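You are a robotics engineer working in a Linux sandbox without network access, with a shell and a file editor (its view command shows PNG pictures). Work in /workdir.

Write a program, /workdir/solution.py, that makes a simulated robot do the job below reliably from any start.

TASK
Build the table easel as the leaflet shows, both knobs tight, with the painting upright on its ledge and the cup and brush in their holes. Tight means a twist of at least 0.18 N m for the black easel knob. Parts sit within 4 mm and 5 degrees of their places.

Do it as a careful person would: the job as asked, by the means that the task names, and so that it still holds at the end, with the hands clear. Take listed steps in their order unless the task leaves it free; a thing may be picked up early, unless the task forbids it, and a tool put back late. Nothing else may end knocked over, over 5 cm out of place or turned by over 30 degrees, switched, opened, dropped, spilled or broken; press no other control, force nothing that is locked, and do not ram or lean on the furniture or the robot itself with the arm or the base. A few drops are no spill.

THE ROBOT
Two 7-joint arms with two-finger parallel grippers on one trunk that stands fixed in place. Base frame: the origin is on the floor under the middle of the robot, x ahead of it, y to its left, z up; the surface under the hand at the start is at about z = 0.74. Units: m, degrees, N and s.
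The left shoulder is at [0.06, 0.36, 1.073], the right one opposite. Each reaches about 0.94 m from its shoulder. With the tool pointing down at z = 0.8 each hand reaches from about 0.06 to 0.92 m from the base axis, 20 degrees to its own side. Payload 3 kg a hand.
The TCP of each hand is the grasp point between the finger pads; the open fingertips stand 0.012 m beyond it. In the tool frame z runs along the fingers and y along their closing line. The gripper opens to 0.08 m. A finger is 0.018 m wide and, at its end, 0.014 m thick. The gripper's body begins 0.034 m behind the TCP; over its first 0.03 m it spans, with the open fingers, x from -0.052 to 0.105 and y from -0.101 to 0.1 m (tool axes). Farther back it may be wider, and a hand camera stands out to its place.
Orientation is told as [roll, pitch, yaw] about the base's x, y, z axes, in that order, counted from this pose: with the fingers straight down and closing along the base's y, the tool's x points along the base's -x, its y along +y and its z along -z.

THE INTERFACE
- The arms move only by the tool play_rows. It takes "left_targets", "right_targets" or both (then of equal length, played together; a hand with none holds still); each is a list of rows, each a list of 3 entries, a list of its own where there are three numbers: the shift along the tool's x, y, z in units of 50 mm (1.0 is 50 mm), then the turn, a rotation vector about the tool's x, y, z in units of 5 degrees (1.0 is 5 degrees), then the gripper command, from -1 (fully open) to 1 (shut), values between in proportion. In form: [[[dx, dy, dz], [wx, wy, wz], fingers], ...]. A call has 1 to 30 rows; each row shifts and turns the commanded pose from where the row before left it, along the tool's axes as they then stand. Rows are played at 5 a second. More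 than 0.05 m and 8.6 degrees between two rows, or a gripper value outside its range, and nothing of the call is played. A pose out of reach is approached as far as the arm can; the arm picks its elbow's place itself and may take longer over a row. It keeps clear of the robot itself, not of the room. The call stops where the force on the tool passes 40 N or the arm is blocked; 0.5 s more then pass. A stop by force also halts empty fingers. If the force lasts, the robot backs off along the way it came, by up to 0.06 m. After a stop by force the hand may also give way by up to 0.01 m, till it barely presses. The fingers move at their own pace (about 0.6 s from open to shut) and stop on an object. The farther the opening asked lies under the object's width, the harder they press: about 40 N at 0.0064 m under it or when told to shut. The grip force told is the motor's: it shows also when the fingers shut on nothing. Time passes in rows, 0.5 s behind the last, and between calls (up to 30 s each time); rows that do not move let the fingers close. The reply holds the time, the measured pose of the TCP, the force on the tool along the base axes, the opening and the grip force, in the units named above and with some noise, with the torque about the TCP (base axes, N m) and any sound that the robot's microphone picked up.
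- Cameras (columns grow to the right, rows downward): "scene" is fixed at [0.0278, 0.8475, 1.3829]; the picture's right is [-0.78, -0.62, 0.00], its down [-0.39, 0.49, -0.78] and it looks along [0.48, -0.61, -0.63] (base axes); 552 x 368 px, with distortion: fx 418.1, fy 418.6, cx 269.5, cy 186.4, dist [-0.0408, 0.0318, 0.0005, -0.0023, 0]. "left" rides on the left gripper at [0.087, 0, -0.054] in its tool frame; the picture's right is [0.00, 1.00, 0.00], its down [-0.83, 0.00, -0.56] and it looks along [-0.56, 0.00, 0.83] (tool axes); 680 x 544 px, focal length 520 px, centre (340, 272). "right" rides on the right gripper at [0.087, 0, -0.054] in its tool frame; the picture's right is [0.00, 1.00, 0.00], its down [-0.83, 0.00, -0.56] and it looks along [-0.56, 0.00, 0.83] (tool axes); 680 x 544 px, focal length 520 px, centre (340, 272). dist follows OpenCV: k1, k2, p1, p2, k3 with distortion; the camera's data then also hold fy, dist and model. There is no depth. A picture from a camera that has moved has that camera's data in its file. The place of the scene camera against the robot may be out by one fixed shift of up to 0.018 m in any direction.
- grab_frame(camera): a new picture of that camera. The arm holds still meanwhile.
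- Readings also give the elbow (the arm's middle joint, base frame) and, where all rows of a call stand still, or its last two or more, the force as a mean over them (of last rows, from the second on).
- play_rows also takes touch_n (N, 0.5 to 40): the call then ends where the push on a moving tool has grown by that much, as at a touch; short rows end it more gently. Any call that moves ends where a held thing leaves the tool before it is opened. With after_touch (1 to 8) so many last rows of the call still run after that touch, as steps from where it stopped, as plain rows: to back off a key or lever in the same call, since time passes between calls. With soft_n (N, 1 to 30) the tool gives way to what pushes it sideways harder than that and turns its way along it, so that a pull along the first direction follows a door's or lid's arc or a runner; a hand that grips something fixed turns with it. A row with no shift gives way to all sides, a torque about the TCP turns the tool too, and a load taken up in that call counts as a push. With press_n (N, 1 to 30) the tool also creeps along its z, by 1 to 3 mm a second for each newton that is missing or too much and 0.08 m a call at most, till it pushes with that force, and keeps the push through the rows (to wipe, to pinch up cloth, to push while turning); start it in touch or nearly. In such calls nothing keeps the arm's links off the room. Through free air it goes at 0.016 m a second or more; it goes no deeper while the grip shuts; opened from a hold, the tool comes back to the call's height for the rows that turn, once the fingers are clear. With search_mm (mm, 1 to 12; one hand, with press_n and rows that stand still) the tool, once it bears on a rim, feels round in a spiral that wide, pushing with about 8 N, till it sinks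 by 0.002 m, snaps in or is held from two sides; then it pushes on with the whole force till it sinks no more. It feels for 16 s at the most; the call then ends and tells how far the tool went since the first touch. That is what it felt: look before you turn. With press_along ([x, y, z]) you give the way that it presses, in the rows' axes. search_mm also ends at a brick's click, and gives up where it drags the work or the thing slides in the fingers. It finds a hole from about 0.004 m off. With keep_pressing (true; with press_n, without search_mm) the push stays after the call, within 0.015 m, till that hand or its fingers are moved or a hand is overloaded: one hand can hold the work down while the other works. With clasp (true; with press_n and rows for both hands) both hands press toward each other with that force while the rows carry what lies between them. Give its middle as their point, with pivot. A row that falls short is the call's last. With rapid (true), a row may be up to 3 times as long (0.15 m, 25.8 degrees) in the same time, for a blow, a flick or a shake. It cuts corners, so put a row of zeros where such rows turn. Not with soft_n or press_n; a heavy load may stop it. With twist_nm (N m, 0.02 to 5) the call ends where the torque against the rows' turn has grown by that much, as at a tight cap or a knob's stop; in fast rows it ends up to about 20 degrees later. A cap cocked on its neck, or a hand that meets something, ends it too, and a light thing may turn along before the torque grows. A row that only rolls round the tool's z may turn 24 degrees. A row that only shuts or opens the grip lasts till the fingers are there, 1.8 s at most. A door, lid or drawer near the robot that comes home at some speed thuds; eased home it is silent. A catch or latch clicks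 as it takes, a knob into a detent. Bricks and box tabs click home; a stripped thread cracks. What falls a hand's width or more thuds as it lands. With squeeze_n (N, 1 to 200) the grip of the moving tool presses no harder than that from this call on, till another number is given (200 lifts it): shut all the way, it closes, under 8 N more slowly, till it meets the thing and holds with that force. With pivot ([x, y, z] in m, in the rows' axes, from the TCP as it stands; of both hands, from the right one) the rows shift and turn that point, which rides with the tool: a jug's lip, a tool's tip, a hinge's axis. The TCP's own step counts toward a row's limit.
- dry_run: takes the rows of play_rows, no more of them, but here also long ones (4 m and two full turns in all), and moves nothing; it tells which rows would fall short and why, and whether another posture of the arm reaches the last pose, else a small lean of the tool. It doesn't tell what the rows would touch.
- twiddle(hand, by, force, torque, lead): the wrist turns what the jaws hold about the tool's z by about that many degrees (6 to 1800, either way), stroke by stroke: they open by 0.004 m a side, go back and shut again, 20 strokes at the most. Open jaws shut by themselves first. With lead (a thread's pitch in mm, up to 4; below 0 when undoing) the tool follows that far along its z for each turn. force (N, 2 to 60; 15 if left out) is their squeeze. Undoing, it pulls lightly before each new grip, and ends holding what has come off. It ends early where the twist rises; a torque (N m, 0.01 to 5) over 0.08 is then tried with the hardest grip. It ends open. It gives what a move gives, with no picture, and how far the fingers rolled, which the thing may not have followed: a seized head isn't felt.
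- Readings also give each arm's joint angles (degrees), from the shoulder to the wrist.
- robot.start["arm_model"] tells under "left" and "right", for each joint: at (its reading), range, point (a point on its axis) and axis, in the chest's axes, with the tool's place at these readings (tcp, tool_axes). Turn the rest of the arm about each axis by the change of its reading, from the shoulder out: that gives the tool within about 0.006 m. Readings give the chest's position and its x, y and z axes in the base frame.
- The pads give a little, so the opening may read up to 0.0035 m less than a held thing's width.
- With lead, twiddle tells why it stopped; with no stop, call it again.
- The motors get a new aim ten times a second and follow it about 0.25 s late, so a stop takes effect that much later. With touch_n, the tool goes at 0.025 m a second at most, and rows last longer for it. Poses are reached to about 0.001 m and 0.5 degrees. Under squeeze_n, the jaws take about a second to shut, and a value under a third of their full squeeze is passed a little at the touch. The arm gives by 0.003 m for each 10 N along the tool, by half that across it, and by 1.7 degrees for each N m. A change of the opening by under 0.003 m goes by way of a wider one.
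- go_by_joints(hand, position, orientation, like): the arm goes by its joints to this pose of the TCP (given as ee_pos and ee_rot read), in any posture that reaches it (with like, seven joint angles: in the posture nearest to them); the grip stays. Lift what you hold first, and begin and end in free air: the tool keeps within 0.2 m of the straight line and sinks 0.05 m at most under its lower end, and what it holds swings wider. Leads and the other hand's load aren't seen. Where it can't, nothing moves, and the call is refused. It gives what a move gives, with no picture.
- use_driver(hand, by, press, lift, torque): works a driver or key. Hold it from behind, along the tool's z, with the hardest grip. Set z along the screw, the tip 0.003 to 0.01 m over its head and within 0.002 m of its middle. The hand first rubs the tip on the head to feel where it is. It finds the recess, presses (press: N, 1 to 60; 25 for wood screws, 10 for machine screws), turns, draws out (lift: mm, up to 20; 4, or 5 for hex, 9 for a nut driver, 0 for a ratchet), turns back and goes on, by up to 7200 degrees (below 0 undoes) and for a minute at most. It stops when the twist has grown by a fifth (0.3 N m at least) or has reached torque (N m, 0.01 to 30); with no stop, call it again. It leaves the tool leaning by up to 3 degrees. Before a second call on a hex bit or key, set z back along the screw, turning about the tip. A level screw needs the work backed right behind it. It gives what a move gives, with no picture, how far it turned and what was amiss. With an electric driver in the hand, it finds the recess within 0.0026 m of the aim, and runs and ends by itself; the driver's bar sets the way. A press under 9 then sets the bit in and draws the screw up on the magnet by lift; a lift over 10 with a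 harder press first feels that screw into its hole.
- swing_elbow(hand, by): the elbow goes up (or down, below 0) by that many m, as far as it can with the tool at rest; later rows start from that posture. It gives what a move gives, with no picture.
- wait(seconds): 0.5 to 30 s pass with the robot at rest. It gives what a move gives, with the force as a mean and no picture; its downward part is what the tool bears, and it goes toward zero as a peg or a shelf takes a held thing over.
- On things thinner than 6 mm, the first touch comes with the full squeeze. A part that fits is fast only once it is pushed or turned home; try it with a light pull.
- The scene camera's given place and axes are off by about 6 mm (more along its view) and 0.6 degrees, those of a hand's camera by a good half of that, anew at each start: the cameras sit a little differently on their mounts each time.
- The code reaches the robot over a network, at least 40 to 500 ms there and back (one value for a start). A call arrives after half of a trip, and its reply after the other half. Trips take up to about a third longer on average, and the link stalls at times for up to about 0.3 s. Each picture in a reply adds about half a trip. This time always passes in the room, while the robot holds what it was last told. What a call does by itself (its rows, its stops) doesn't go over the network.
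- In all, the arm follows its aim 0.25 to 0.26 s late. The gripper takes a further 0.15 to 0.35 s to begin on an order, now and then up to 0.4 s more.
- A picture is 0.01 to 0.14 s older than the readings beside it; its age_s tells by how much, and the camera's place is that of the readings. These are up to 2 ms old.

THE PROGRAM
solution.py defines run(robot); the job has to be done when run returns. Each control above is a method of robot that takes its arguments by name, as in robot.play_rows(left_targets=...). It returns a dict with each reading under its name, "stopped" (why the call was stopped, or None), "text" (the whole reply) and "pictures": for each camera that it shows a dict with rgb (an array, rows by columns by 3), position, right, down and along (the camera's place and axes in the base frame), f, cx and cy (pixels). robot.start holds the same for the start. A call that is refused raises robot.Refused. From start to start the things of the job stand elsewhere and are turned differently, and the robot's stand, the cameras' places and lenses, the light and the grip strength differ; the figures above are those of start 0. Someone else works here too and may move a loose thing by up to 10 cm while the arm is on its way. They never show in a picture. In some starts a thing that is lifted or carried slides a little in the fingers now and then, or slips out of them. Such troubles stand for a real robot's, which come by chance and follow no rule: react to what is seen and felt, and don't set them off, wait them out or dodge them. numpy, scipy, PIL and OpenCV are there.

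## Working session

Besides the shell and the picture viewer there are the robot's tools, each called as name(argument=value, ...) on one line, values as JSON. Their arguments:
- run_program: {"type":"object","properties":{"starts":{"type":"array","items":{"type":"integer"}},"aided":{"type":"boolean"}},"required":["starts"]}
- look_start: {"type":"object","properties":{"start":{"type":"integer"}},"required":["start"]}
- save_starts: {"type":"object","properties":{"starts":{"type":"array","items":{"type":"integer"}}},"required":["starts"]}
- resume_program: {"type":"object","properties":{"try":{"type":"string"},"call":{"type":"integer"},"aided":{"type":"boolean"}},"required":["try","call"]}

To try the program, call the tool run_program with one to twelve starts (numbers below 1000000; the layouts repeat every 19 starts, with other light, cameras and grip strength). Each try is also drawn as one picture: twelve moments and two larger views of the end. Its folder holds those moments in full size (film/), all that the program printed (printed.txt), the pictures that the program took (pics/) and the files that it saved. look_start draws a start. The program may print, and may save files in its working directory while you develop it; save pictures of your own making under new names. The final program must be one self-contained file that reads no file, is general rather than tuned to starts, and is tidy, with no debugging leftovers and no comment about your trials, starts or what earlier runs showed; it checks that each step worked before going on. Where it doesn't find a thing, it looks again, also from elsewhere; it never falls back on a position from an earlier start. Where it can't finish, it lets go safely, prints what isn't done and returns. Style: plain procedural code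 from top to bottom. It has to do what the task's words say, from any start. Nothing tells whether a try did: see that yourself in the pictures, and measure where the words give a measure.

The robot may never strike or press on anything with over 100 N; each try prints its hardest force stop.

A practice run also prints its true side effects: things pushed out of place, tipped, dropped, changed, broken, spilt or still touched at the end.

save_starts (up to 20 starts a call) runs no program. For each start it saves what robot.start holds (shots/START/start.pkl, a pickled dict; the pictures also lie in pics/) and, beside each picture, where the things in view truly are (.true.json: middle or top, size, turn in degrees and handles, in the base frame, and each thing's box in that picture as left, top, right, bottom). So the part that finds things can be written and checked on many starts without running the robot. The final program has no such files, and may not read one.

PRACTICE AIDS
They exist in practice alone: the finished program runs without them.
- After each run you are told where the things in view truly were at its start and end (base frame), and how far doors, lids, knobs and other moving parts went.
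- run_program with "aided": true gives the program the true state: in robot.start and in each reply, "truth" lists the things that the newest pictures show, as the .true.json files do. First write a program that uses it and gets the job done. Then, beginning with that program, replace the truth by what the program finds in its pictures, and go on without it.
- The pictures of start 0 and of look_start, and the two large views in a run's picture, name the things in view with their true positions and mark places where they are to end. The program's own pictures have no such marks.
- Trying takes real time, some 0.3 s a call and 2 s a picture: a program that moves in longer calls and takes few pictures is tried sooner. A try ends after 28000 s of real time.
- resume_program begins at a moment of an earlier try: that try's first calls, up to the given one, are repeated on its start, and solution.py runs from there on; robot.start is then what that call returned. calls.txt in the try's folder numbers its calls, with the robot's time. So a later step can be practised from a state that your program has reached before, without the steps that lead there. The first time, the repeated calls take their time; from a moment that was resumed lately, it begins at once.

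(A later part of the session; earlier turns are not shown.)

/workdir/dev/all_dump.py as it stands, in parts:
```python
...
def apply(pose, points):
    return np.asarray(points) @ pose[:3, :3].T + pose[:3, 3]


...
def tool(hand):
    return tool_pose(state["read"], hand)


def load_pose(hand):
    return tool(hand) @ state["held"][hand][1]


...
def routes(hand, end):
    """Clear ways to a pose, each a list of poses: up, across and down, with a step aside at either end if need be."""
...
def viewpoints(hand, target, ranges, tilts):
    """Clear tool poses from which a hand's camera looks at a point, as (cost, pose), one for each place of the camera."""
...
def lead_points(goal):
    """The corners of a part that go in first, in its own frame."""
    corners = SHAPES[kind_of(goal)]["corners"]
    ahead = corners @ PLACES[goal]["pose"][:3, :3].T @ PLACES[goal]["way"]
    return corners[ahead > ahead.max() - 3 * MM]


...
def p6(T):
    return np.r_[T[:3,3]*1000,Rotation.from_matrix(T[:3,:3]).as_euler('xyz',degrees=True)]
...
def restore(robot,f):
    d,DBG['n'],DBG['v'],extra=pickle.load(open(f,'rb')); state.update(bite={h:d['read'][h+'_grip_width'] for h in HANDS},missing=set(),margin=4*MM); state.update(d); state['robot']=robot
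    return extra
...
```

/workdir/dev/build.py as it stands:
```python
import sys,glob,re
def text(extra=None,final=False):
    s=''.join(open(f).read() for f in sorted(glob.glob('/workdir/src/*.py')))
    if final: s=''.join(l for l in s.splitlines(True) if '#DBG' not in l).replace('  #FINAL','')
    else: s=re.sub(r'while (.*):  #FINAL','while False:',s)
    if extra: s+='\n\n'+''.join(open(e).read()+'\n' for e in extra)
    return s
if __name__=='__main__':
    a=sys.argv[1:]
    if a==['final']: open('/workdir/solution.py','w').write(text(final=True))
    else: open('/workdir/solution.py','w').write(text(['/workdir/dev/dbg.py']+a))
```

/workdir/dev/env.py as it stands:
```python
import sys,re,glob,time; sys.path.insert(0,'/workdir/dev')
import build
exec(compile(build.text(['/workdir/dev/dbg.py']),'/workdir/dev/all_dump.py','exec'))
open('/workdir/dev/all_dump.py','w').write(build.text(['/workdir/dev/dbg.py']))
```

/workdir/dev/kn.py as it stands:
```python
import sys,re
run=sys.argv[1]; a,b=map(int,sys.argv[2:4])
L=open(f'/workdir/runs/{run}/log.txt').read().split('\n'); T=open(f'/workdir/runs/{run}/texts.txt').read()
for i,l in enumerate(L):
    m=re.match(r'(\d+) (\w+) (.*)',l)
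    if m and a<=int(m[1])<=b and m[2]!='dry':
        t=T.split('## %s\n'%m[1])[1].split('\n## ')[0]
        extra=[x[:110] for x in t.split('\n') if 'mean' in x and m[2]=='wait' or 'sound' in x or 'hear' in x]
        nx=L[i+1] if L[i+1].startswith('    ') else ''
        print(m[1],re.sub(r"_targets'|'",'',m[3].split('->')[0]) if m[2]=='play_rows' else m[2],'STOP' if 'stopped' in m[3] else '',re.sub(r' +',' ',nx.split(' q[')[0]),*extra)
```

run_program(starts=[38,39,40,41,42,43,44,45,46,47,48,49], aided=true)

```text
start 38: the program ran to its end; ended at 973 s after 600 calls; force stops 0; side effects: none; picture: runs/045_start38/film.png
truly, at the start (base frame, m): easel base middle [0.592, 0.234, 0.753], turned -89.0 degrees; easel upright middle [0.518, 0.648, 0.762], turned -1.0 degrees; easel brace middle [0.555, -0.13, 0.77], turned -90.0 degrees; red ledge peg middle [0.474, 0.026, 0.753], turned 0.0 degrees; easel upright middle [0.515, 0.596, 0.762], turned -1.0 degrees; easel brace middle [0.555, -0.175, 0.77], turned -90.0 degrees; red ledge peg middle [0.474, -0.056, 0.753], turned -180.0 degrees; easel ledge middle [0.607, 0.501, 0.768], turned -178.0 degrees; easel slat middle [0.53, -0.015, 0.765], turned -90.0 degrees; easel slat middle [0.575, -0.015, 0.765], turned -90.0 degrees; easel slat middle [0.62, -0.015, 0.765], turned -90.0 degrees; easel top rail middle [0.503, 0.428, 0.758], turned -3.0 degrees; flower painting middle [0.67, -0.015, 0.821], turned -90.0 degrees; teal dipper middle [0.466, -0.174, 0.763], turned -108.0 degrees; purple brush middle [0.66, -0.16, 0.823], turned -90.0 degrees; black easel knob middle [0.344, -0.06, 0.747], turned 90.0 degrees
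truly, at the end (base frame, m): easel base middle [0.551, 0.244, 0.753], turned -88.0 degrees; easel upright middle [0.575, 0.159, 0.854], turned 92.0 degrees; easel brace middle [0.606, 0.33, 0.776], turned -88.0 degrees; red ledge peg middle [0.501, 0.612, 0.753], turned -60.0 degrees; easel upright middle [0.57, 0.329, 0.854], turned -89.0 degrees; easel brace middle [0.61, 0.16, 0.776], turned -89.0 degrees; red ledge peg middle [0.57, 0.342, 0.801], turned -9.0 degrees; easel ledge middle [0.607, 0.501, 0.768], turned -178.0 degrees; easel slat middle [0.53, -0.015, 0.765], turned -90.0 degrees; easel slat middle [0.575, -0.015, 0.765], turned -90.0 degrees; easel slat middle [0.62, -0.015, 0.765], turned -90.0 degrees; easel top rail middle [0.503, 0.428, 0.758], turned -3.0 degrees; flower painting middle [0.67, -0.015, 0.821], turned -90.0 degrees; teal dipper middle [0.466, -0.174, 0.763], turned -108.0 degrees; purple brush middle [0.66, -0.16, 0.823], turned -90.0 degrees; black easel knob middle [0.344, -0.06, 0.747], turned 90.0 degrees
Not done: peg right, ledge placed, slat low, slat middle, slat high, rail placed, knob left, peg left, knob right, painting placed, brush placed, cup placed

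start 39: the program ran to its end; ended at 1840 s after 1117 calls; force stops 0; side effects: none; picture: runs/045_start39/film.png
truly, at the start (base frame, m): easel base middle [0.559, 0.178, 0.753], turned 1.0 degrees; easel upright middle [0.624, 0.606, 0.762], turned 10.0 degrees; easel brace middle [0.655, -0.18, 0.77], turned -90.0 degrees; red ledge peg middle [0.574, -0.024, 0.753], turned 0.0 degrees; easel upright middle [0.622, 0.554, 0.762], turned 10.0 degrees; easel brace middle [0.655, -0.225, 0.77], turned -90.0 degrees; red ledge peg middle [0.574, -0.106, 0.753], turned -180.0 degrees; easel ledge middle [0.616, 0.476, 0.769], turned 178.0 degrees; easel slat middle [0.63, -0.065, 0.765], turned -90.0 degrees; easel slat middle [0.675, -0.065, 0.765], turned -90.0 degrees; easel slat middle [0.72, -0.065, 0.765], turned -90.0 degrees; easel top rail middle [0.634, 0.337, 0.751], turned -2.0 degrees; flower painting middle [0.77, -0.065, 0.821], turned -90.0 degrees; teal dipper middle [0.5, -0.169, 0.763], turned 71.0 degrees; purple brush middle [0.76, -0.21, 0.823], turned -90.0 degrees; black easel knob middle [0.581, -0.242, 0.753], turned 22.0 degrees
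truly, at the end (base frame, m): easel base middle [0.559, 0.179, 0.753], turned 1.0 degrees; easel upright middle [0.644, 0.202, 0.854], turned -179.0 degrees; easel upright middle [0.474, 0.2, 0.855], turned 0.0 degrees; easel brace middle [0.474, 0.236, 0.776], turned 1.0 degrees; easel ledge middle [0.559, 0.189, 0.825], turned 1.0 degrees; easel slat middle [0.56, 0.201, 0.842], turned 1.0 degrees; easel slat middle [0.56, 0.201, 0.881], turned 1.0 degrees; easel slat middle [0.56, 0.201, 0.92], turned 1.0 degrees; easel top rail middle [0.558, 0.201, 0.95], turned -178.0 degrees; flower painting middle [0.77, -0.065, 0.821], turned -90.0 degrees
Not done: peg right, knob right, peg left, painting placed, brush placed, cup placed

start 40: the program ran to its end; ended at 2386 s after 1437 calls; force stops 0; side effects: none; picture: runs/045_start40/film.png
truly, at the start (base frame, m): easel base middle [0.452, 0.136, 0.753], turned -5.0 degrees; easel upright middle [0.429, 0.552, 0.762], turned 9.0 degrees; easel brace middle [0.455, -0.23, 0.77], turned -90.0 degrees; red ledge peg middle [0.374, -0.074, 0.753], turned 0.0 degrees; easel upright middle [0.429, 0.5, 0.762], turned 9.0 degrees; easel brace middle [0.455, -0.275, 0.77], turned -90.0 degrees; red ledge peg middle [0.374, -0.156, 0.753], turned -180.0 degrees; easel ledge middle [0.425, 0.423, 0.769], turned 180.0 degrees; easel slat middle [0.43, -0.115, 0.765], turned -90.0 degrees; easel slat middle [0.475, -0.115, 0.765], turned -90.0 degrees; easel slat middle [0.52, -0.115, 0.765], turned -90.0 degrees; easel top rail middle [0.343, 0.335, 0.757], turned 166.0 degrees; flower painting middle [0.57, -0.115, 0.821], turned -90.0 degrees; teal dipper middle [0.596, -0.335, 0.757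], turned -106.0 degrees; purple brush middle [0.56, -0.26, 0.823], turned -90.0 degrees; black easel knob middle [0.487, -0.004, 0.75], turned 11.0 degrees
truly, at the end (base frame, m): easel base middle [0.457, 0.135, 0.753], turned -6.0 degrees; easel upright middle [0.543, 0.149, 0.854], turned 173.0 degrees; easel brace middle [0.378, 0.201, 0.776], turned -6.0 degrees; red ledge peg middle [0.364, 0.167, 0.802], turned 85.0 degrees; easel upright middle [0.375, 0.166, 0.854], turned -6.0 degrees; easel brace middle [0.547, 0.184, 0.776], turned -6.0 degrees; red ledge peg middle [0.554, 0.148, 0.802], turned 87.0 degrees; easel ledge middle [0.457, 0.145, 0.825], turned -6.0 degrees; easel slat middle [0.459, 0.157, 0.842], turned -6.0 degrees; easel slat middle [0.458, 0.157, 0.881], turned 174.0 degrees; easel slat middle [0.458, 0.157, 0.92], turned 174.0 degrees; easel top rail middle [0.459, 0.158, 0.95], turned 174.0 degrees; flower painting middle [0.46, 0.134, 0.896], turned -6.0 degrees; teal dipper middle [0.531, 0.07, 0.773], turned -98.0 degrees; purple brush middle [0.356, 0.084, 0.823], turned 25.0 degrees; black easel knob middle [0.373, 0.166, 0.963], turned 43.0 degrees
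The easel is built.

start 41: the program ran to its end; ended at 671 s after 323 calls; force stops 0; side effects: none; picture: runs/045_start41/film.png
truly, at the start (base frame, m): easel base middle [0.548, 0.237, 0.753], turned -84.0 degrees; easel upright middle [0.449, 0.657, 0.762], turned 30.0 degrees; easel brace middle [0.513, -0.132, 0.77], turned -88.0 degrees; red ledge peg middle [0.426, 0.02, 0.753], turned 2.0 degrees; easel upright middle [0.451, 0.605, 0.762], turned 30.0 degrees; easel brace middle [0.515, -0.177, 0.77], turned -88.0 degrees; red ledge peg middle [0.429, -0.062, 0.753], turned -178.0 degrees; easel ledge middle [0.425, 0.754, 0.762], turned 164.0 degrees; easel slat middle [0.483, -0.018, 0.765], turned -88.0 degrees; easel slat middle [0.528, -0.017, 0.765], turned -88.0 degrees; easel slat middle [0.573, -0.015, 0.765], turned -88.0 degrees; easel top rail middle [0.452, 0.437, 0.758], turned 2.0 degrees; flower painting middle [0.623, -0.013, 0.821], turned -88.0 degrees; teal dipper middle [0.45, -0.141, 0.763], turned 132.0 degrees; purple brush middle [0.619, -0.158, 0.823], turned -88.0 degrees; black easel knob middle [0.392, 0.214, 0.747], turned -18.0 degrees
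truly, at the end (base frame, m): easel base middle [0.485, 0.236, 0.753], turned -84.0 degrees; easel upright middle [0.449, 0.659, 0.762], turned 52.0 degrees; easel brace middle [0.513, -0.132, 0.77], turned -88.0 degrees; red ledge peg middle [0.426, 0.02, 0.753], turned 2.0 degrees; easel upright middle [0.46, 0.569, 0.762], turned 73.0 degrees; easel brace middle [0.515, -0.177, 0.77], turned -88.0 degrees; red ledge peg middle [0.429, -0.062, 0.753], turned -178.0 degrees; easel ledge middle [0.425, 0.754, 0.762], turned 164.0 degrees; easel slat middle [0.483, -0.018, 0.765], turned -88.0 degrees; easel slat middle [0.528, -0.017, 0.765], turned -88.0 degrees; easel slat middle [0.573, -0.015, 0.765], turned -88.0 degrees; easel top rail middle [0.437, 0.49, 0.758], turned 1.0 degrees; flower painting middle [0.623, -0.013, 0.821], turned -88.0 degrees; teal dipper middle [0.45, -0.141, 0.763], turned 132.0 degrees; purple brush middle [0.619, -0.158, 0.823], turned -88.0 degrees; black easel knob middle [0.34, 0.189, 0.747], turned 132.0 degrees
Not done: upright left, upright right, brace left, brace right, peg left, peg right, ledge placed, slat low, slat middle, slat high, rail placed, knob left, knob right, painting placed, brush placed, cup placed

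start 42: the program ran to its end; ended at 2115 s after 1192 calls; force stops 0; side effects: none; picture: runs/045_start42/film.png
truly, at the start (base frame, m): easel base middle [0.58, 0.14, 0.753], turned -92.0 degrees; easel upright middle [0.623, 0.545, 0.762], turned 13.0 degrees; easel brace middle [0.605, -0.23, 0.77], turned -90.0 degrees; red ledge peg middle [0.524, -0.074, 0.753], turned 0.0 degrees; easel upright middle [0.624, 0.493, 0.762], turned 13.0 degrees; easel brace middle [0.605, -0.275, 0.77], turned -90.0 degrees; red ledge peg middle [0.524, -0.156, 0.753], turned -180.0 degrees; easel ledge middle [0.546, 0.375, 0.769], turned 36.0 degrees; easel slat middle [0.58, -0.115, 0.765], turned -90.0 degrees; easel slat middle [0.625, -0.115, 0.765], turned -90.0 degrees; easel slat middle [0.67, -0.115, 0.765], turned -90.0 degrees; easel top rail middle [0.442, 0.15, 0.746], turned -95.0 degrees; flower painting middle [0.72, -0.115, 0.821], turned -90.0 degrees; teal dipper middle [0.507, -0.215, 0.763], turned 8.0 degrees; purple brush middle [0.71, -0.26, 0.823], turned -90.0 degrees; black easel knob middle [0.395, -0.24, 0.747], turned -94.0 degrees
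truly, at the end (base frame, m): easel base middle [0.58, 0.14, 0.753], turned -92.0 degrees; easel upright middle [0.6, 0.055, 0.854], turned 87.0 degrees; easel brace middle [0.64, 0.224, 0.776], turned -92.0 degrees; red ledge peg middle [0.6, 0.044, 0.802], turned 178.0 degrees; easel upright middle [0.605, 0.224, 0.854], turned -93.0 degrees; easel brace middle [0.635, 0.053, 0.776], turned -92.0 degrees; red ledge peg middle [0.605, 0.236, 0.802], turned -173.0 degrees; easel ledge middle [0.59, 0.14, 0.825], turned -92.0 degrees; easel slat middle [0.602, 0.14, 0.842], turned -91.0 degrees; easel slat middle [0.602, 0.14, 0.881], turned 89.0 degrees; easel slat middle [0.602, 0.14, 0.92], turned -92.0 degrees; easel top rail middle [0.603, 0.139, 0.95], turned -91.0 degrees; flower painting middle [0.577, 0.139, 0.895], turned -92.0 degrees; teal dipper middle [0.519, 0.062, 0.773], turned -158.0 degrees; purple brush middle [0.521, 0.237, 0.823], turned -46.0 degrees; black easel knob middle [0.6, 0.053, 0.963], turned 144.0 degrees
The easel is built.

start 43: the program ran to its end; ended at 2826 s after 1399 calls; force stops 0; side effects: none; picture: runs/045_start43/film.png
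truly, at the start (base frame, m): easel base middle [0.533, 0.145, 0.753], turned 25.0 degrees; easel upright middle [0.535, 0.558, 0.762], turned 12.0 degrees; easel brace middle [0.555, -0.23, 0.77], turned -90.0 degrees; red ledge peg middle [0.474, -0.074, 0.753], turned 0.0 degrees; easel upright middle [0.539, 0.506, 0.762], turned 12.0 degrees; easel brace middle [0.555, -0.275, 0.77], turned -90.0 degrees; red ledge peg middle [0.474, -0.156, 0.753], turned -180.0 degrees; easel ledge middle [0.542, 0.428, 0.769], turned -175.0 degrees; easel slat middle [0.53, -0.115, 0.765], turned -90.0 degrees; easel slat middle [0.575, -0.115, 0.765], turned -90.0 degrees; easel slat middle [0.62, -0.115, 0.765], turned -90.0 degrees; easel top rail middle [0.6, 0.347, 0.758], turned 3.0 degrees; flower painting middle [0.67, -0.115, 0.821], turned -90.0 degrees; teal dipper middle [0.736, -0.142, 0.757], turned -88.0 degrees; purple brush middle [0.66, -0.26, 0.823], turned -90.0 degrees; black easel knob middle [0.65, -0.401, 0.747], turned -24.0 degrees
truly, at the end (base frame, m): easel base middle [0.536, 0.144, 0.753], turned 24.0 degrees; easel upright middle [0.605, 0.198, 0.854], turned -158.0 degrees; easel brace middle [0.435, 0.162, 0.776], turned 24.0 degrees; red ledge peg middle [0.439, 0.126, 0.802], turned 115.0 degrees; easel upright middle [0.449, 0.13, 0.854], turned 23.0 degrees; easel brace middle [0.59, 0.231, 0.776], turned 24.0 degrees; red ledge peg middle [0.615, 0.203, 0.802], turned -68.0 degrees; easel ledge middle [0.531, 0.152, 0.825], turned 24.0 degrees; easel slat middle [0.527, 0.164, 0.842], turned 24.0 degrees; easel slat middle [0.526, 0.163, 0.92], turned -156.0 degrees; easel slat middle [0.526, 0.163, 0.881], turned 24.0 degrees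; easel top rail middle [0.528, 0.165, 0.95], turned -156.0 degrees; flower painting middle [0.587, 0.054, 0.765], turned 33.0 degrees; teal dipper middle [0.633, 0.123, 0.773], turned 40.0 degrees; purple brush middle [0.474, 0.049, 0.823], turned 69.0 degrees; black easel knob middle [0.447, 0.129, 0.963], turned -177.0 degrees
GAVE UP painting placed
Not done: painting placed

start 44: the program ran to its end; ended at 1191 s after 726 calls; force stops 1, the hardest at 55 N; side effects: none; picture: runs/045_start44/film.png
truly, at the start (base frame, m): easel base middle [0.495, 0.131, 0.753], turned -87.0 degrees; easel upright middle [0.441, 0.544, 0.762], turned 15.0 degrees; easel brace middle [0.505, -0.23, 0.77], turned -90.0 degrees; red ledge peg middle [0.424, -0.074, 0.753], turned 0.0 degrees; easel upright middle [0.447, 0.493, 0.762], turned 15.0 degrees; easel brace middle [0.505, -0.275, 0.77], turned -90.0 degrees; red ledge peg middle [0.424, -0.156, 0.753], turned -180.0 degrees; easel ledge middle [0.453, 0.415, 0.769], turned -173.0 degrees; easel slat middle [0.48, -0.115, 0.765], turned -90.0 degrees; easel slat middle [0.525, -0.115, 0.765], turned -90.0 degrees; easel slat middle [0.57, -0.115, 0.765], turned -90.0 degrees; easel top rail middle [0.463, 0.325, 0.758], turned 7.0 degrees; flower painting middle [0.62, -0.115, 0.821], turned -90.0 degrees; teal dipper middle [0.563, -0.383, 0.757], turned -72.0 degrees; purple brush middle [0.61, -0.26, 0.823], turned -90.0 degrees; black easel knob middle [0.369, 0.044, 0.747], turned -94.0 degrees
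truly, at the end (base frame, m): easel base middle [0.495, 0.131, 0.753], turned -87.0 degrees; easel upright middle [0.51, 0.214, 0.855], turned -87.0 degrees; easel brace middle [0.163, 0.066, 0.051], turned -166.0 degrees; red ledge peg middle [0.521, 0.033, 0.801], turned -172.0 degrees; easel upright middle [0.521, 0.043, 0.855], turned 93.0 degrees; easel brace middle [0.548, 0.219, 0.776], turned -87.0 degrees; red ledge peg middle [0.511, 0.227, 0.802], turned -174.0 degrees; easel ledge middle [0.507, 0.121, 0.947], turned -88.0 degrees; easel slat middle [0.482, -0.115, 0.765], turned -90.0 degrees; easel slat middle [0.527, -0.115, 0.765], turned -90.0 degrees; easel slat middle [0.572, -0.115, 0.765], turned -90.0 degrees; easel top rail middle [0.463, 0.325, 0.758], turned 7.0 degrees; flower painting middle [0.622, -0.115, 0.821], turned -90.0 degrees; teal dipper middle [0.563, -0.383, 0.757], turned -72.0 degrees; purple brush middle [0.612, -0.26, 0.823], turned -90.0 degrees; black easel knob middle [0.369, 0.044, 0.747], turned -94.0 degrees
GAVE UP brace right
Not done: ledge placed, slat low, slat middle, slat high, rail placed, knob left, peg left, peg right, knob right, painting placed, brush placed, cup placed, brace right

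start 45: the program ran to its end; ended at 2636 s after 1668 calls; force stops 0; side effects: none; picture: runs/045_start45/film.png
truly, at the start (base frame, m): easel base middle [0.656, 0.13, 0.753], turned -84.0 degrees; easel upright middle [0.546, 0.548, 0.762], turned 11.0 degrees; easel brace middle [0.605, -0.23, 0.77], turned -90.0 degrees; red ledge peg middle [0.524, -0.074, 0.753], turned 0.0 degrees; easel upright middle [0.548, 0.496, 0.762], turned 11.0 degrees; easel brace middle [0.605, -0.275, 0.77], turned -90.0 degrees; red ledge peg middle [0.524, -0.156, 0.753], turned -180.0 degrees; easel ledge middle [0.583, 0.424, 0.769], turned 8.0 degrees; easel slat middle [0.58, -0.115, 0.765], turned -90.0 degrees; easel slat middle [0.625, -0.115, 0.765], turned -90.0 degrees; easel slat middle [0.67, -0.115, 0.765], turned -90.0 degrees; easel top rail middle [0.551, 0.328, 0.758], turned 2.0 degrees; flower painting middle [0.72, -0.115, 0.821], turned -90.0 degrees; teal dipper middle [0.869, -0.157, 0.757], turned -45.0 degrees; purple brush middle [0.71, -0.26, 0.823], turned -90.0 degrees; black easel knob middle [0.717, -0.21, 0.753], turned 165.0 degrees
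truly, at the end (base frame, m): easel base middle [0.616, 0.133, 0.753], turned -85.0 degrees; easel upright middle [0.629, 0.222, 0.855], turned -85.0 degrees; easel upright middle [0.646, 0.049, 0.855], turned 95.0 degrees; red ledge peg middle [0.618, 0.261, 0.76], turned -65.0 degrees; easel ledge middle [0.625, 0.134, 0.818], turned -85.0 degrees; easel slat middle [0.638, 0.138, 0.839], turned -84.0 degrees; easel slat middle [0.636, 0.14, 0.907], turned -86.0 degrees; easel slat middle [0.671, -0.117, 0.765], turned -90.0 degrees; easel top rail middle [0.54, 0.469, 0.758], turned 30.0 degrees; flower painting middle [0.721, -0.115, 0.821], turned -90.0 degrees; teal dipper middle [0.869, -0.157, 0.757], turned -45.0 degrees; purple brush middle [0.711, -0.26, 0.823], turned -90.0 degrees; black easel knob middle [0.718, -0.21, 0.753], turned 165.0 degrees; black easel knob middle [0.545, -0.283, 0.753], turned -170.0 degrees
GAVE UP slat middle
GAVE UP slat high
Not done: rail placed, knob left, peg left, peg right, knob right, painting placed, brush placed, cup placed, slat middle, slat high

start 46: the program ran to its end; ended at 2458 s after 1426 calls; force stops 0; side effects: none; picture: runs/045_start46/film.png
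truly, at the start (base frame, m): easel base middle [0.489, 0.207, 0.753], turned 5.0 degrees; easel upright middle [0.526, 0.648, 0.762], turned 5.0 degrees; easel brace middle [0.555, -0.13, 0.77], turned -90.0 degrees; red ledge peg middle [0.474, 0.026, 0.753], turned 0.0 degrees; easel upright middle [0.524, 0.596, 0.762], turned 5.0 degrees; easel brace middle [0.555, -0.175, 0.77], turned -90.0 degrees; red ledge peg middle [0.474, -0.056, 0.753], turned -180.0 degrees; easel ledge middle [0.447, 0.512, 0.769], turned 168.0 degrees; easel slat middle [0.53, -0.015, 0.765], turned -90.0 degrees; easel slat middle [0.575, -0.015, 0.765], turned -90.0 degrees; easel slat middle [0.62, -0.015, 0.765], turned -90.0 degrees; easel top rail middle [0.512, 0.428, 0.758], turned -3.0 degrees; flower painting middle [0.67, -0.015, 0.821], turned -90.0 degrees; teal dipper middle [0.537, -0.261, 0.757], turned 37.0 degrees; purple brush middle [0.66, -0.16, 0.823], turned -90.0 degrees; black easel knob middle [0.418, -0.216, 0.75], turned -127.0 degrees
truly, at the end (base frame, m): easel base middle [0.489, 0.208, 0.753], turned 5.0 degrees; easel upright middle [0.572, 0.237, 0.855], turned -175.0 degrees; easel brace middle [0.57, 0.272, 0.776], turned 5.0 degrees; easel upright middle [0.403, 0.223, 0.854], turned 5.0 degrees; easel brace middle [0.4, 0.258, 0.776], turned 5.0 degrees; red ledge peg middle [0.583, 0.239, 0.802], turned 101.0 degrees; easel ledge middle [0.488, 0.218, 0.825], turned 5.0 degrees; easel slat middle [0.487, 0.23, 0.842], turned 5.0 degrees; easel slat middle [0.487, 0.23, 0.881], turned 5.0 degrees; easel slat middle [0.487, 0.229, 0.92], turned 5.0 degrees; easel top rail middle [0.489, 0.231, 0.95], turned 5.0 degrees; flower painting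 middle [0.49, 0.205, 0.895], turned 3.0 degrees; teal dipper middle [0.574, 0.156, 0.773], turned 42.0 degrees; purple brush middle [0.399, 0.138, 0.823], turned -40.0 degrees; black easel knob middle [0.575, 0.237, 0.969], turned -101.0 degrees; black easel knob middle [0.401, 0.222, 0.963], turned -4.0 degrees
GAVE UP knob right
Not done: knob right

start 47: the program ran to its end; ended at 2050 s after 1249 calls; force stops 0; side effects: none; picture: runs/045_start47/film.png
truly, at the start (base frame, m): easel base middle [0.592, 0.148, 0.753], turned -94.0 degrees; easel upright middle [0.528, 0.552, 0.762], turned 15.0 degrees; easel brace middle [0.555, -0.23, 0.77], turned -90.0 degrees; red ledge peg middle [0.474, -0.074, 0.753], turned 0.0 degrees; easel upright middle [0.528, 0.5, 0.762], turned 15.0 degrees; easel brace middle [0.555, -0.275, 0.77], turned -90.0 degrees; red ledge peg middle [0.474, -0.156, 0.753], turned -180.0 degrees; easel ledge middle [0.376, 0.134, 0.757], turned -96.0 degrees; easel slat middle [0.53, -0.115, 0.765], turned -90.0 degrees; easel slat middle [0.575, -0.115, 0.765], turned -90.0 degrees; easel slat middle [0.62, -0.115, 0.765], turned -90.0 degrees; easel top rail middle [0.657, 0.384, 0.756], turned 128.0 degrees; flower painting middle [0.67, -0.115, 0.821], turned -90.0 degrees; teal dipper middle [0.346, -0.078, 0.757], turned -42.0 degrees; purple brush middle [0.66, -0.26, 0.823], turned -90.0 degrees; small parts board middle [0.535, -0.16, 0.754], turned -90.0 degrees
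truly, at the end (base frame, m): easel base middle [0.559, 0.155, 0.753], turned -95.0 degrees; easel upright middle [0.589, 0.238, 0.854], turned -96.0 degrees; easel brace middle [0.624, 0.234, 0.776], turned -95.0 degrees; easel upright middle [0.573, 0.069, 0.854], turned 83.0 degrees; easel brace middle [0.609, 0.066, 0.776], turned -95.0 degrees; red ledge peg middle [0.572, 0.058, 0.802], turned -4.0 degrees; easel ledge middle [0.569, 0.155, 0.825], turned -95.0 degrees; easel slat middle [0.581, 0.153, 0.842], turned -95.0 degrees; easel slat middle [0.581, 0.154, 0.881], turned 85.0 degrees; easel slat middle [0.581, 0.154, 0.92], turned -95.0 degrees; easel top rail middle [0.581, 0.153, 0.95], turned 85.0 degrees; flower painting middle [0.556, 0.153, 0.895], turned -96.0 degrees; teal dipper middle [0.493, 0.082, 0.773], turned 93.0 degrees; purple brush middle [0.507, 0.255, 0.823], turned -20.0 degrees; black easel knob middle [0.589, 0.24, 0.963], turned -174.0 degrees; black easel knob middle [0.573, 0.067, 0.963], turned 50.0 degrees
The easel is built.

start 48: the program ran to its end; ended at 2719 s after 1476 calls; force stops 1, the hardest at 40 N; side effects: none; picture: runs/045_start48/film.png
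truly, at the start (base frame, m): easel base middle [0.389, 0.031, 0.753], turned -85.0 degrees; easel upright middle [0.488, 0.454, 0.762], turned 29.0 degrees; easel brace middle [0.505, -0.33, 0.77], turned -90.0 degrees; red ledge peg middle [0.424, -0.174, 0.753], turned 0.0 degrees; easel upright middle [0.498, 0.403, 0.762], turned 29.0 degrees; easel brace middle [0.505, -0.375, 0.77], turned -90.0 degrees; red ledge peg middle [0.424, -0.256, 0.753], turned -180.0 degrees; easel ledge middle [0.51, 0.326, 0.769], turned -169.0 degrees; easel slat middle [0.48, -0.215, 0.765], turned -90.0 degrees; easel slat middle [0.525, -0.215, 0.765], turned -90.0 degrees; easel slat middle [0.57, -0.215, 0.765], turned -90.0 degrees; easel top rail middle [0.612, 0.042, 0.746], turned -62.0 degrees; flower painting middle [0.62, -0.215, 0.821], turned -90.0 degrees; teal dipper middle [0.707, -0.34, 0.757], turned 94.0 degrees; purple brush middle [0.61, -0.36, 0.823], turned -90.0 degrees; black easel knob middle [0.407, -0.503, 0.747], turned -77.0 degrees
truly, at the end (base frame, m): easel base middle [0.389, 0.031, 0.753], turned -87.0 degrees; easel upright middle [0.406, 0.117, 0.854], turned -87.0 degrees; easel brace middle [0.451, -0.051, 0.776], turned -87.0 degrees; red ledge peg middle [0.417, -0.064, 0.802], turned -170.0 degrees; easel upright middle [0.416, -0.053, 0.854], turned 92.0 degrees; easel ledge middle [0.399, 0.031, 0.825], turned -87.0 degrees; easel slat middle [0.411, 0.032, 0.842], turned -87.0 degrees; easel slat middle [0.411, 0.032, 0.92], turned -87.0 degrees; easel slat middle [0.411, 0.032, 0.881], turned -87.0 degrees; easel top rail middle [0.411, 0.033, 0.95], turned -87.0 degrees; flower painting middle [0.386, 0.031, 0.895],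 turned -87.0 degrees; teal dipper middle [0.335, -0.053, 0.773], turned 36.0 degrees; purple brush middle [0.321, 0.121, 0.823], turned -12.0 degrees; black easel knob middle [0.406, 0.119, 0.963], turned -51.0 degrees; small parts board middle [0.486, -0.26, 0.754], turned -90.0 degrees; table easel leaflet middle [0.826, 0.053, 0.873], turned -82.0 degrees
Stopped: there is no clear way back for the left hand
The easel is built.

start 49: the program ran to its end; ended at 1919 s after 1174 calls; force stops 0; side effects: none; picture: runs/045_start49/film.png
truly, at the start (base frame, m): easel base middle [0.49, 0.095, 0.753], turned -90.0 degrees; easel upright middle [0.474, 0.502, 0.762], turned 11.0 degrees; easel brace middle [0.514, -0.288, 0.77], turned -90.0 degrees; red ledge peg middle [0.432, -0.132, 0.753], turned 0.0 degrees; easel upright middle [0.476, 0.45, 0.762], turned 11.0 degrees; easel brace middle [0.514, -0.333, 0.77], turned -90.0 degrees; red ledge peg middle [0.433, -0.214, 0.753], turned -180.0 degrees; easel ledge middle [0.477, 0.373, 0.769], turned -177.0 degrees; easel slat middle [0.488, -0.173, 0.765], turned -90.0 degrees; easel slat middle [0.533, -0.173, 0.765], turned -90.0 degrees; easel slat middle [0.578, -0.173, 0.765], turned -90.0 degrees; easel top rail middle [0.482, 0.282, 0.758], turned 3.0 degrees; flower painting middle [0.628, -0.173, 0.821], turned -90.0 degrees; teal dipper middle [0.579, -0.417, 0.757], turned -9.0 degrees; purple brush middle [0.619, -0.318, 0.823], turned -90.0 degrees; black easel knob middle [0.331, -0.032, 0.747], turned -160.0 degrees
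truly, at the end (base frame, m): easel base middle [0.491, 0.095, 0.753], turned -90.0 degrees; easel upright middle [0.512, 0.18, 0.854], turned -90.0 degrees; easel brace middle [0.548, 0.181, 0.776], turned -90.0 degrees; red ledge peg middle [0.513, 0.191, 0.802], turned 169.0 degrees; easel upright middle [0.513, 0.01, 0.854], turned 88.0 degrees; easel ledge middle [0.5, 0.096, 0.825], turned -90.0 degrees; easel slat middle [0.513, 0.096, 0.842], turned -89.0 degrees; easel slat middle [0.512, 0.096, 0.92], turned 91.0 degrees; easel top rail middle [0.513, 0.094, 0.95], turned 91.0 degrees; flower painting middle [0.487, 0.097, 0.895], turned -89.0 degrees; teal dipper middle [0.433, 0.015, 0.773], turned -177.0 degrees; purple brush middle [0.428, 0.189, 0.823], turned -15.0 degrees
The easel is built.
```

```bash
cd /workdir/dev && cat brief.sh show.sh && ./brief.sh 045 150
```

```text
#!/bin/bash
# brief.sh RUN : dev.txt without the routine lines
grep -v -E "^    (view|anchor|mounts|RESYNC|stroke|slide|home)" /workdir/runs/$1/dev.txt | sed -E 's/ F \[.*w([0-9.]+)/ w\1/; s/ cpu=.*//; s/  +/ /g' | cut -c1-${2:-150}
#!/bin/bash
# show.sh RUN pattern lines [width]
awk -v a="$2" '$0~a{p=1} p' /workdir/runs/$1/dev.txt | grep -v -E "^    (${5:-anchor|stroke|RESYNC|view})" | sed -E 's/ cpu=.*//; s/  +/ /g; s/ T \[[^]]*\]//' | cut -c1-${4:-150} | head -$3grep: /workdir/runs/045/dev.txt: No such file or directory
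```

```bash
cd /workdir/runs && for i in 38 39 40 41 42 43 44 45 46 47 48 49; do echo "=== $i"; grep -E "^[a-zA-Z]" 045_start$i/dev.txt | cut -c1-110; tail -3 045_start$i/dev.txt | grep "==" | tail -1; done
```

```text
=== 38
peg left: the peg does not go in
peg left: the peg does not go in
peg right: the peg does not go in
peg right: the peg does not go in
Not done: peg right, ledge placed, slat low, slat middle, slat high, rail placed, knob left, peg left, knob ri
=== 39
upright right: the upright slipped out of the fingers
ledge placed: the ledge slipped out of the fingers
ledge placed: the ledge slipped out of the fingers
peg right: there is no clear way for the left hand
peg right: there is no clear way for the left hand
peg right: there is no clear way for the left hand
peg right: there is no clear way for the left hand
Not done: peg right, knob right, peg left, painting placed, brush placed, cup placed
== call 1115 trouble t=1832 cpu=194 real=1526 rss=267
=== 40
peg left: the peg does not go in
brush placed: the brush does not sit in its place
The easel is built.
== call 1433 pressed peg right t=2379 cpu=178 real=2000 rss=271
=== 41
upright left: the upright does not go in
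upright left: the upright does not go in
upright left: the upright does not go in
upright left: the upright does not go in
Not done: upright left, upright right, brace left, brace right, peg left, peg right, ledge placed, slat low, s
== call 308 trouble t=640 cpu=63 real=600 rss=240
=== 42
The easel is built.
== call 1188 pressed peg right t=2106 cpu=161 real=1745 rss=241
=== 43
ledge placed: the ledge slipped out of the fingers
slat low: the slat slipped out of the fingers
knob right: the knob is not where it was
painting placed: the painting is not where it was
painting placed: no grip suits the painting
painting placed: no grip suits the painting
painting placed: no grip suits the painting
painting placed: no grip suits the painting
GAVE UP painting placed
Not done: painting placed
== call 1395 pressed peg right t=2816 cpu=222 real=2146 rss=272
=== 44
upright right: the upright slipped out of the fingers
brace left: the brace slipped out of the fingers
brace right: the brace is not where it was
brace right: no brace is to be found
brace right: no brace is to be found
GAVE UP brace right
ledge placed: the left hand was stopped on its way
ledge placed: the base is not where it was
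ledge placed: the base is not where it was
ledge placed: the base is not where it was
ledge placed: the base is not where it was
Not done: ledge placed, slat low, slat middle, slat high, rail placed, knob left, peg left, peg right, knob ri
== call 722 trouble t=1185 cpu=141 real=1043 rss=259
=== 45
slat middle: the slat is not where it was
slat middle: the slat is not where it was
slat middle: the slat slipped out of the fingers
slat middle: the slat is not where it was
slat middle: no grip suits the slat
slat middle: the slat is not where it was
slat middle: no grip suits the slat
GAVE UP slat middle
slat high: no grip suits the slat
slat high: no grip suits the slat
slat high: no grip suits the slat
slat high: no grip suits the slat
GAVE UP slat high
rail placed: the rail does not go in
rail placed: the rail does not go in
rail placed: the rail does not go in
rail placed: the rail does not go in
Not done: rail placed, knob left, peg left, peg right, knob right, painting placed, brush placed, cup placed, 
== call 1656 trouble t=2613 cpu=202 real=2137 rss=262
=== 46
knob right: the knob slipped out of the fingers
knob right: no knob is to be found
knob right: the knob is not where it was
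knob right: the knob is not where it was
knob right: no grip suits the knob
knob right: no grip suits the knob
knob right: no grip suits the knob
GAVE UP knob right
Not done: knob right
== call 1421 pressed peg right t=2446 cpu=204 real=1982 rss=270
=== 47
The easel is built.
== call 1245 pressed peg right t=2042 cpu=189 real=1759 rss=251
=== 48
peg right: the peg slipped out of the fingers
slat middle: the slat is not where it was
slat high: the right hand was stopped on its way
peg right: there is no clear way for the left hand
peg right: there is no clear way for the left hand
Stopped: there is no clear way back for the left hand
The easel is built.
== call 1476 no way t=2718 cpu=221 real=2082 rss=268
=== 49
The easel is built.
== call 1170 pressed peg right t=1912 cpu=176 real=1667 rss=260
```

```bash
cd /workdir/dev && ./show.sh 045_start41 "survey" 110 170
```

```text
== call 57 survey t=116
 push left [-64.81 4.95 -0. ] ['knob 1', 'knob 2']
 look_at knob 1 0.92 [-0.73 0.15 0.68 -0.52 0.76 0. ]
 plan 2.0 knob 1 right [ 0. 0. 15. 180. 0. 180.] relay drop 0
 last look 0.74 [0.33 0.58 0.13]
 pick knob 1 width 26.9 [-0.18 -0.51 0.35 -0.11 0.06 0. ] dz 0.3 3.75
 put_down knob 1 [-0.8 -0.7 -0.8 0.1 0. -0.1]
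 look_at knob 2 0.94 [0.04 0.52 0.47 0.86 0.7 0. ]
 plan 2.0 knob 2 right [ 0. 0. 15. 180. 0. 0.] relay drop 0
 last look 0.87 [ 0.17 -0.66 0.4 ]
 pick knob 2 width 25.9 [-0.04 0.08 0.15 0.18 -0.04 0.11] dz 0.5 3.75
 put_down knob 2 [ 1.27 -0.99 -1.4 0. 0.1 0.11]
 pushed F [-0.15 9.66 2.1 ] w80.1 
 look_at rail 0.96 [ 1.12 -0.17 -0.99 0.06 1.27 -0.29]
 plan 2.3 rail left [-20. 0. 15. 180. -15. 0.] relay drop 0
 last look 0.94 [-0.02 0.66 0.03]
 pick rail width 27.0 [-0.05 -0.12 -0.17 0.01 -0.06 -0.16] dz 1.1 3.25
 put_down rail [ 1.59 -0.28 -0.53 0. 0.1 -0.01]
== call 161 done base t=343
 look_at upright 1 0.99 [-0.16 -0.07 -0.4 -0.97 -0.3 0.05]
 plan 4.5 upright 1 left [ 4. 0. 178. 180. -60. 180.] drop 0
 last look 0.71 [-0.18 -0.86 0.12]
 pick upright 1 width 23.5 [ 0.23 0.32 0.1 -0.02 0.05 -0.13] dz -0.6 4.5
 ERR upright left [-1. -0.1 -0.7] [ 0.5 0.6 -0. ]
 load upright 1 0.95 [-0.23 0.34 -0.36 0.03 2.19 0.16] 43
 ERR upright left [-3.2 0. -0.5] [ 0.5 0.6 -0. ]
 leans 9.9 9.9 8.6 8.6
 touch [-81.78 18.85 26.13 -6.98 -6.94 0.59] F [-0.07 -0.7 0.4 ] w23.7 STOP
 stood [-89.95 23.66 25.29 0.36 0.36 -0.17] F [ 0.84 -0.68 2.7 ] w23.7 
 pushed 5 [-89.94 23.75 25.3 0.31 0.46 -0.08] F [-0.93 -0.31 2.9 ] w23.7 
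 touch [-80.84 24.94 26.49 7.34 -7.07 -0.6 ] F [-0.6 1.06 -0.1 ] w23.7 STOP
 stood [-89.44 18.87 25.37 -0.43 0.15 0.2 ] F [-0.23 0.73 4.5 ] w23.7 
 pushed 5 [-89.32 19.07 25.37 -0.43 0.15 0.1 ] F [0.05 0.5 5.7 ] w23.7 
 touch [-91.75 15.94 28.72 -7.29 7.08 -0.47] F [ 0.55 0.45 -0.9 ] w23.7 STOP
 stood [-79.47 26.37 26.05 -0. -0.15 0.02] F [-0.21 -0.08 -0.3 ] w23.7 
 pushed 5 [-80.38 26.23 25.97 -0.11 0.15 -0.01] F [0. 0. 3.1] w23.7 
upright left: the upright does not go in
== call 210 trouble t=449
 ERR upright left [-4.7 -0.2 -0.2] [ 0.5 0.6 -0. ]
 load upright 1 0.82 [ 0.18 0.14 0.18 -0.14 -0.84 -0.12] 27
 ERR upright left [-3. 0. -0.1] [ 0.5 0.6 -0. ]
 leans 9.8 9.8 8.5 8.5
 touch [-81.37 25.71 26.21 7.1 -7.26 -0.63] F [-1.09 -0.9 0.1 ] w23.7 STOP
 stood [-87.45 20.03 25.33 -0.46 0.11 0.19] F [ 1.16 -0.51 -0. ] w23.7 
 pushed 5 [-87.53 20.32 25.35 -0.51 0.31 0.17] F [ 0.21 -0.92 6.1 ] w23.7 
 touch [-80.05 17.97 26.49 -6.81 -6.97 0.39] F [-0.75 -0.53 -0.3 ] w23.7 STOP
 stood [-89.37 24.36 25.55 0.21 0.32 -0.02] F [-0.4 -1.07 4.7 ] w23.6 
 pushed 5 [-89.45 24.38 25.36 0.42 0.42 -0.06] F [-0.44 -0.36 3.6 ] w23.6 
 touch [-92.03 27.04 28.93 7.45 6.73 0.41] F [-0.23 -0.28 -0.1 ] w23.6 STOP
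 stood [-81.7 14.69 25.93 -0.25 0.11 0.15] F [ 0.57 -0.36 3.4 ] w23.8 
 pushed 5 [-81.88 14.82 25.94 -0.3 0.21 0.13] F [-0.91 -0.01 4. ] w23.8 
upright left: the upright does not go in
== call 247 trouble t=517
 ERR upright left [-4.2 0.5 -0.2] [ 0.5 0.6 -0. ]
 load upright 1 0.89 [-0.03 -0.29 -0.03 0.09 -0.61 -0.03] 37
 ERR upright left [-3.4 0.2 -0.2] [ 0.5 0.6 -0. ]
 leans 9.8 9.8 8.5 8.5
 touch [-81.43 18.39 26.28 -7.14 -7.41 0.58] F [-0.34 -0.37 0. ] w23.8 STOP
 stood [-88.72 23.82 25.44 0.49 0.41 0.15] F [ 0.39 -0.14 3.8 ] w23.7 
 pushed 5 [-88.7 23.93 25.45 0.43 0.51 0.04] F [-0.79 0.18 4. ] w23.7 
 touch [-80.19 26.06 26.5 7.32 -7.12 -0.31] F [-0.13 -0.29 0. ] w23.7 STOP
 stood [-89.46 19.45 25.34 -0.07 0.4 0.2 ] F [-0.58 0.26 2.7 ] w24.1 
 pushed 5 [-89.23 19.5 25.33 -0.12 0.3 0.18] F [-0.87 1.39 6.6 ] w24.1 
 touch [-90.35 16.71 28.7 -7.57 6.79 -0.56] F [-0.2 -0.99 0.2 ] w24.1 STOP
 stood [-79.02 27.39 25.7 -0.02 0. -0.19] F [ 0.58 -0.26 3.2 ] w24.1 
 pushed 5 [-79.34 27.44 25.71 0.03 0.1 -0.17] F [-0.13 -0.29 5.6 ] w24.1 
upright left: the upright does not go in
== call 277 trouble t=577
 ERR upright left [-4.4 -0.3 -0.6] [ 0.5 0.6 -0. ]
 load upright 1 0.77 [-0.25 -0.07 -0.48 0.03 -1.18 -0.05] 39
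 ERR upright left [-2.4 -0.3 -0.6] [ 0.5 0.6 -0. ]
 leans 9.7 9.7 8.3 8.3
 touch [-81.86 18.04 25.86 -6.61 -7.35 0.61] F [-0.28 0.23 -1. ] w24.1 STOP
 stood [-88.39 23.45 25.45 0.6 0.33 -0.08] F [-0.73 0.77 3.1 ] w23.6 
 pushed 5 [-88.05 23.41 25.45 0.5 0.32 -0.11] F [-1.12 -0.19 3.7 ] w23.6 
 touch [-80.1 26.85 26.28 7.14 -6.72 -0.66] F [-0.51 -0.05 -0.2 ] w23.6 STOP
 stood [-87.76 19.91 25.42 -0.43 -0.08 -0.05] F [-0.4 1.04 1.5 ] w24.0 
 pushed 5 [-87.83 19.92 25.33 -0.58 0.02 0.01] F [-0.26 -0.58 3.5 ] w24.0 
 touch [-90.49 16.54 28.44 -7. 7.04 -0.17] F [-0.91 -1.12 0.2 ] w24.0 STOP
 stood [-80.62 26.91 26.02 0.11 0.02 -0.31] F [-0.4 0.04 3.1 ] w24.0 
 pushed 5 [-80.16 26.94 26.02 -0.04 -0.08 -0.35] F [0.06 0.6 3.8 ] w24.0 
upright left: the upright does not go in
== call 308 trouble t=640
 put_down upright 1 [ 0.42 0.32 1.74 -0.06 0.11 -0.27]
Not done: upright left, upright right, brace left, brace right, peg left, peg right, ledge placed, slat low, slat middle, slat high, rail placed, knob left, knob right, p
```

View /workdir/runs/045_start41/film.png

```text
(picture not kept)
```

```bash
cd /workdir/dev && export OMP_NUM_THREADS=1 OPENBLAS_NUM_THREADS=1 && grep -n -E "view|DRY" ../runs/045_start41/dev.txt | tail -12; python3 kn.py 045_start41 178 200 | cut -c1-200; cat > t_a.py <<'E'
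from env import *
restore(None,'/workdir/runs/045_start41/c0210.pkl')
hand='left'; goal='upright left'
print(p6(tool('left')),p6(tool('right')))
pose=load_pose(hand); lead=apply(pose,lead_points(goal)); 
spots=viewpoints('right',lead.mean(0),(0.24,0.32,0.43),(30,48,62,74))
print(len(spots))
for c,s in spots: print('%.1f'%c,p6(s),len(list(itertools.islice(routes('right',s),3))))
E
python3 t_a.py
```

```text
7:    view 17 46 doubt 0.83
8:    view 18 45 doubt 0.72
14:    view 20 53 doubt 0.83
15:    view 21 52 doubt 0.72
25:    view 26 47 doubt 0.62
26:    view 27 46 doubt 0.20
33:    view 29 53 doubt 0.58
34:    view 30 52 doubt 0.19
178 {left: 1}    left [520. 606.9 765.4] [-0.2, -29.6, -178.0] F[-0.1, -0.8, 0.1] T[-0.01, -0.04, 0.01] w23.5 g32
179 {left: 6}    left [519.6 608.6 805.6] [-0.4, -30.1, -177.9] F[-0.9, -0.4, -1.4] T[-0.01, -0.07, 0.0] w23.5 g32
181 {left: 20}    left [499.2 319.3 967.8] [-0.9, 60.1, -85.3] F[0.6, 0.6, 0.1] T[0.04, 0.02, 0.04] w23.7 g32
182 grab_frame  
184 {left: 1}    left [498.3 319.9 954.9] [0.0, 60.3, -84.4] F[-0.6, 0.0, -0.6] T[-0.02, -0.01, -0.01] w23.7 g33
185 grab_frame  
186 {left: 4}    left [515. 340.4 951.3] [-10.6, 50.3, -92.7] F[-0.9, 0.6, -0.7] T[-0.01, -0.05, -0.04] w23.7 g32
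187 {left: 1}    left [516. 339.1 947. ] [-10.6, 50.4, -92.7] F[0.0, -0.7, -1.2] T[-0.02, 0.0, 0.0] w23.7 g32
188 {left: 12, touch_n: 1.5}  STOP  left [515.7 339. 942.1] [-10.5, 50.4, -92.7] F[-0.7, 0.0, 0.4] T[-0.05, 0.01, 0.0] w23.7 g31
189 {left: 13, press_n: 2, press_along: [-0.7699283815405837, 0.11711917533204534, 0.6272905116991959]}    left [521.2 347.3 940.5] [-11.8, 50.0, -93.7] F[-2.3, -0.9, 3.0] T[-0.23, 0.41, -0.01] w23.7 
190 {left: 17, press_n: 2, press_along: [-0.766044443118978, 0.13144752835371915, 0.6292038290222279], soft_n: 2}    left [499.4 322.8 943.4] [1.2, 58.2, -83.5] F[-0.6, -0.9, 2.7] T[-0.06, 0.18, -0.04
191 {left: 10, press_n: 5, press_along: [-0.8499441474000411, -0.010998963148333799, 0.5267579796358847], soft_n: 2}    left [499.7 322.5 943.4] [1.1, 58.3, -83.5] F[-0.4, 0.9, 2.9] T[-0.01, 0.14, 0.0
192 {left: 3}    left [499.9 323.6 951.7] [1.5, 58.2, -83.1] F[0.2, -0.2, -0.2] T[-0.03, 0.02, 0.02] w23.7 g32
193 {left: 4}    left [478.2 337.6 950.7] [11.7, 50.0, -74.9] F[-0.3, 0.2, 0.4] T[-0.01, 0.02, 0.01] w23.7 g32
194 {left: 1}    left [479.2 335.1 945.6] [11.7, 50.1, -74.9] F[-0.7, 0.0, -0.2] T[0.01, -0.01, -0.02] w23.7 g32
195 {left: 1}    left [479.1 335.5 946.2] [11.7, 50.1, -74.9] F[-0.2, -0.6, -0.6] T[-0.02, 0.03, -0.04] w23.7 g32
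196 {left: 12, touch_n: 1.5}  STOP  left [478. 334.8 942.2] [11.8, 50.1, -74.9] F[1.0, 0.7, -0.1] T[0.01, 0.0, 0.03] w23.7 g32
197 {left: 16, press_n: 2, press_along: [-0.7687240076591576, -0.1260099018147309, 0.6270445795101692]}    left [469.6 342.7 940.3] [13.0, 49.6, -73.9] F[2.0, -0.3, 1.8] T[-0.07, -0.5, 0.06] w23.7 g32
198 {left: 18, press_n: 2, press_along: [-0.7615383075367367, -0.14579525508539282, 0.631508629987483], soft_n: 2}    left [497.1 322.7 943.5] [-0.3, 58.0, -84.4] F[0.7, 0.3, 4.5] T[0.05, -0.06, 0.0] 
199 {left: 10, press_n: 5, press_along: [-0.8480995419629398, 0.0028107719091747703, 0.5298294692479144], soft_n: 2}    left [497.3 322.6 943.5] [-0.3, 58.0, -84.5] F[0.5, 0.0, 5.7] T[0.02, -0.1, -0.0
200 {left: 3}    left [497. 321.4 951.2] [-0.7, 57.9, -84.8] F[-0.2, -0.5, -0.3] T[0.01, -0.02, 0.0] w23.7 g32
[504.1 314.5 954.7 179.7 -57.8  95.9] [ 340.4 -680.5 1200.1  179.9    0.1  179.9]
0
```

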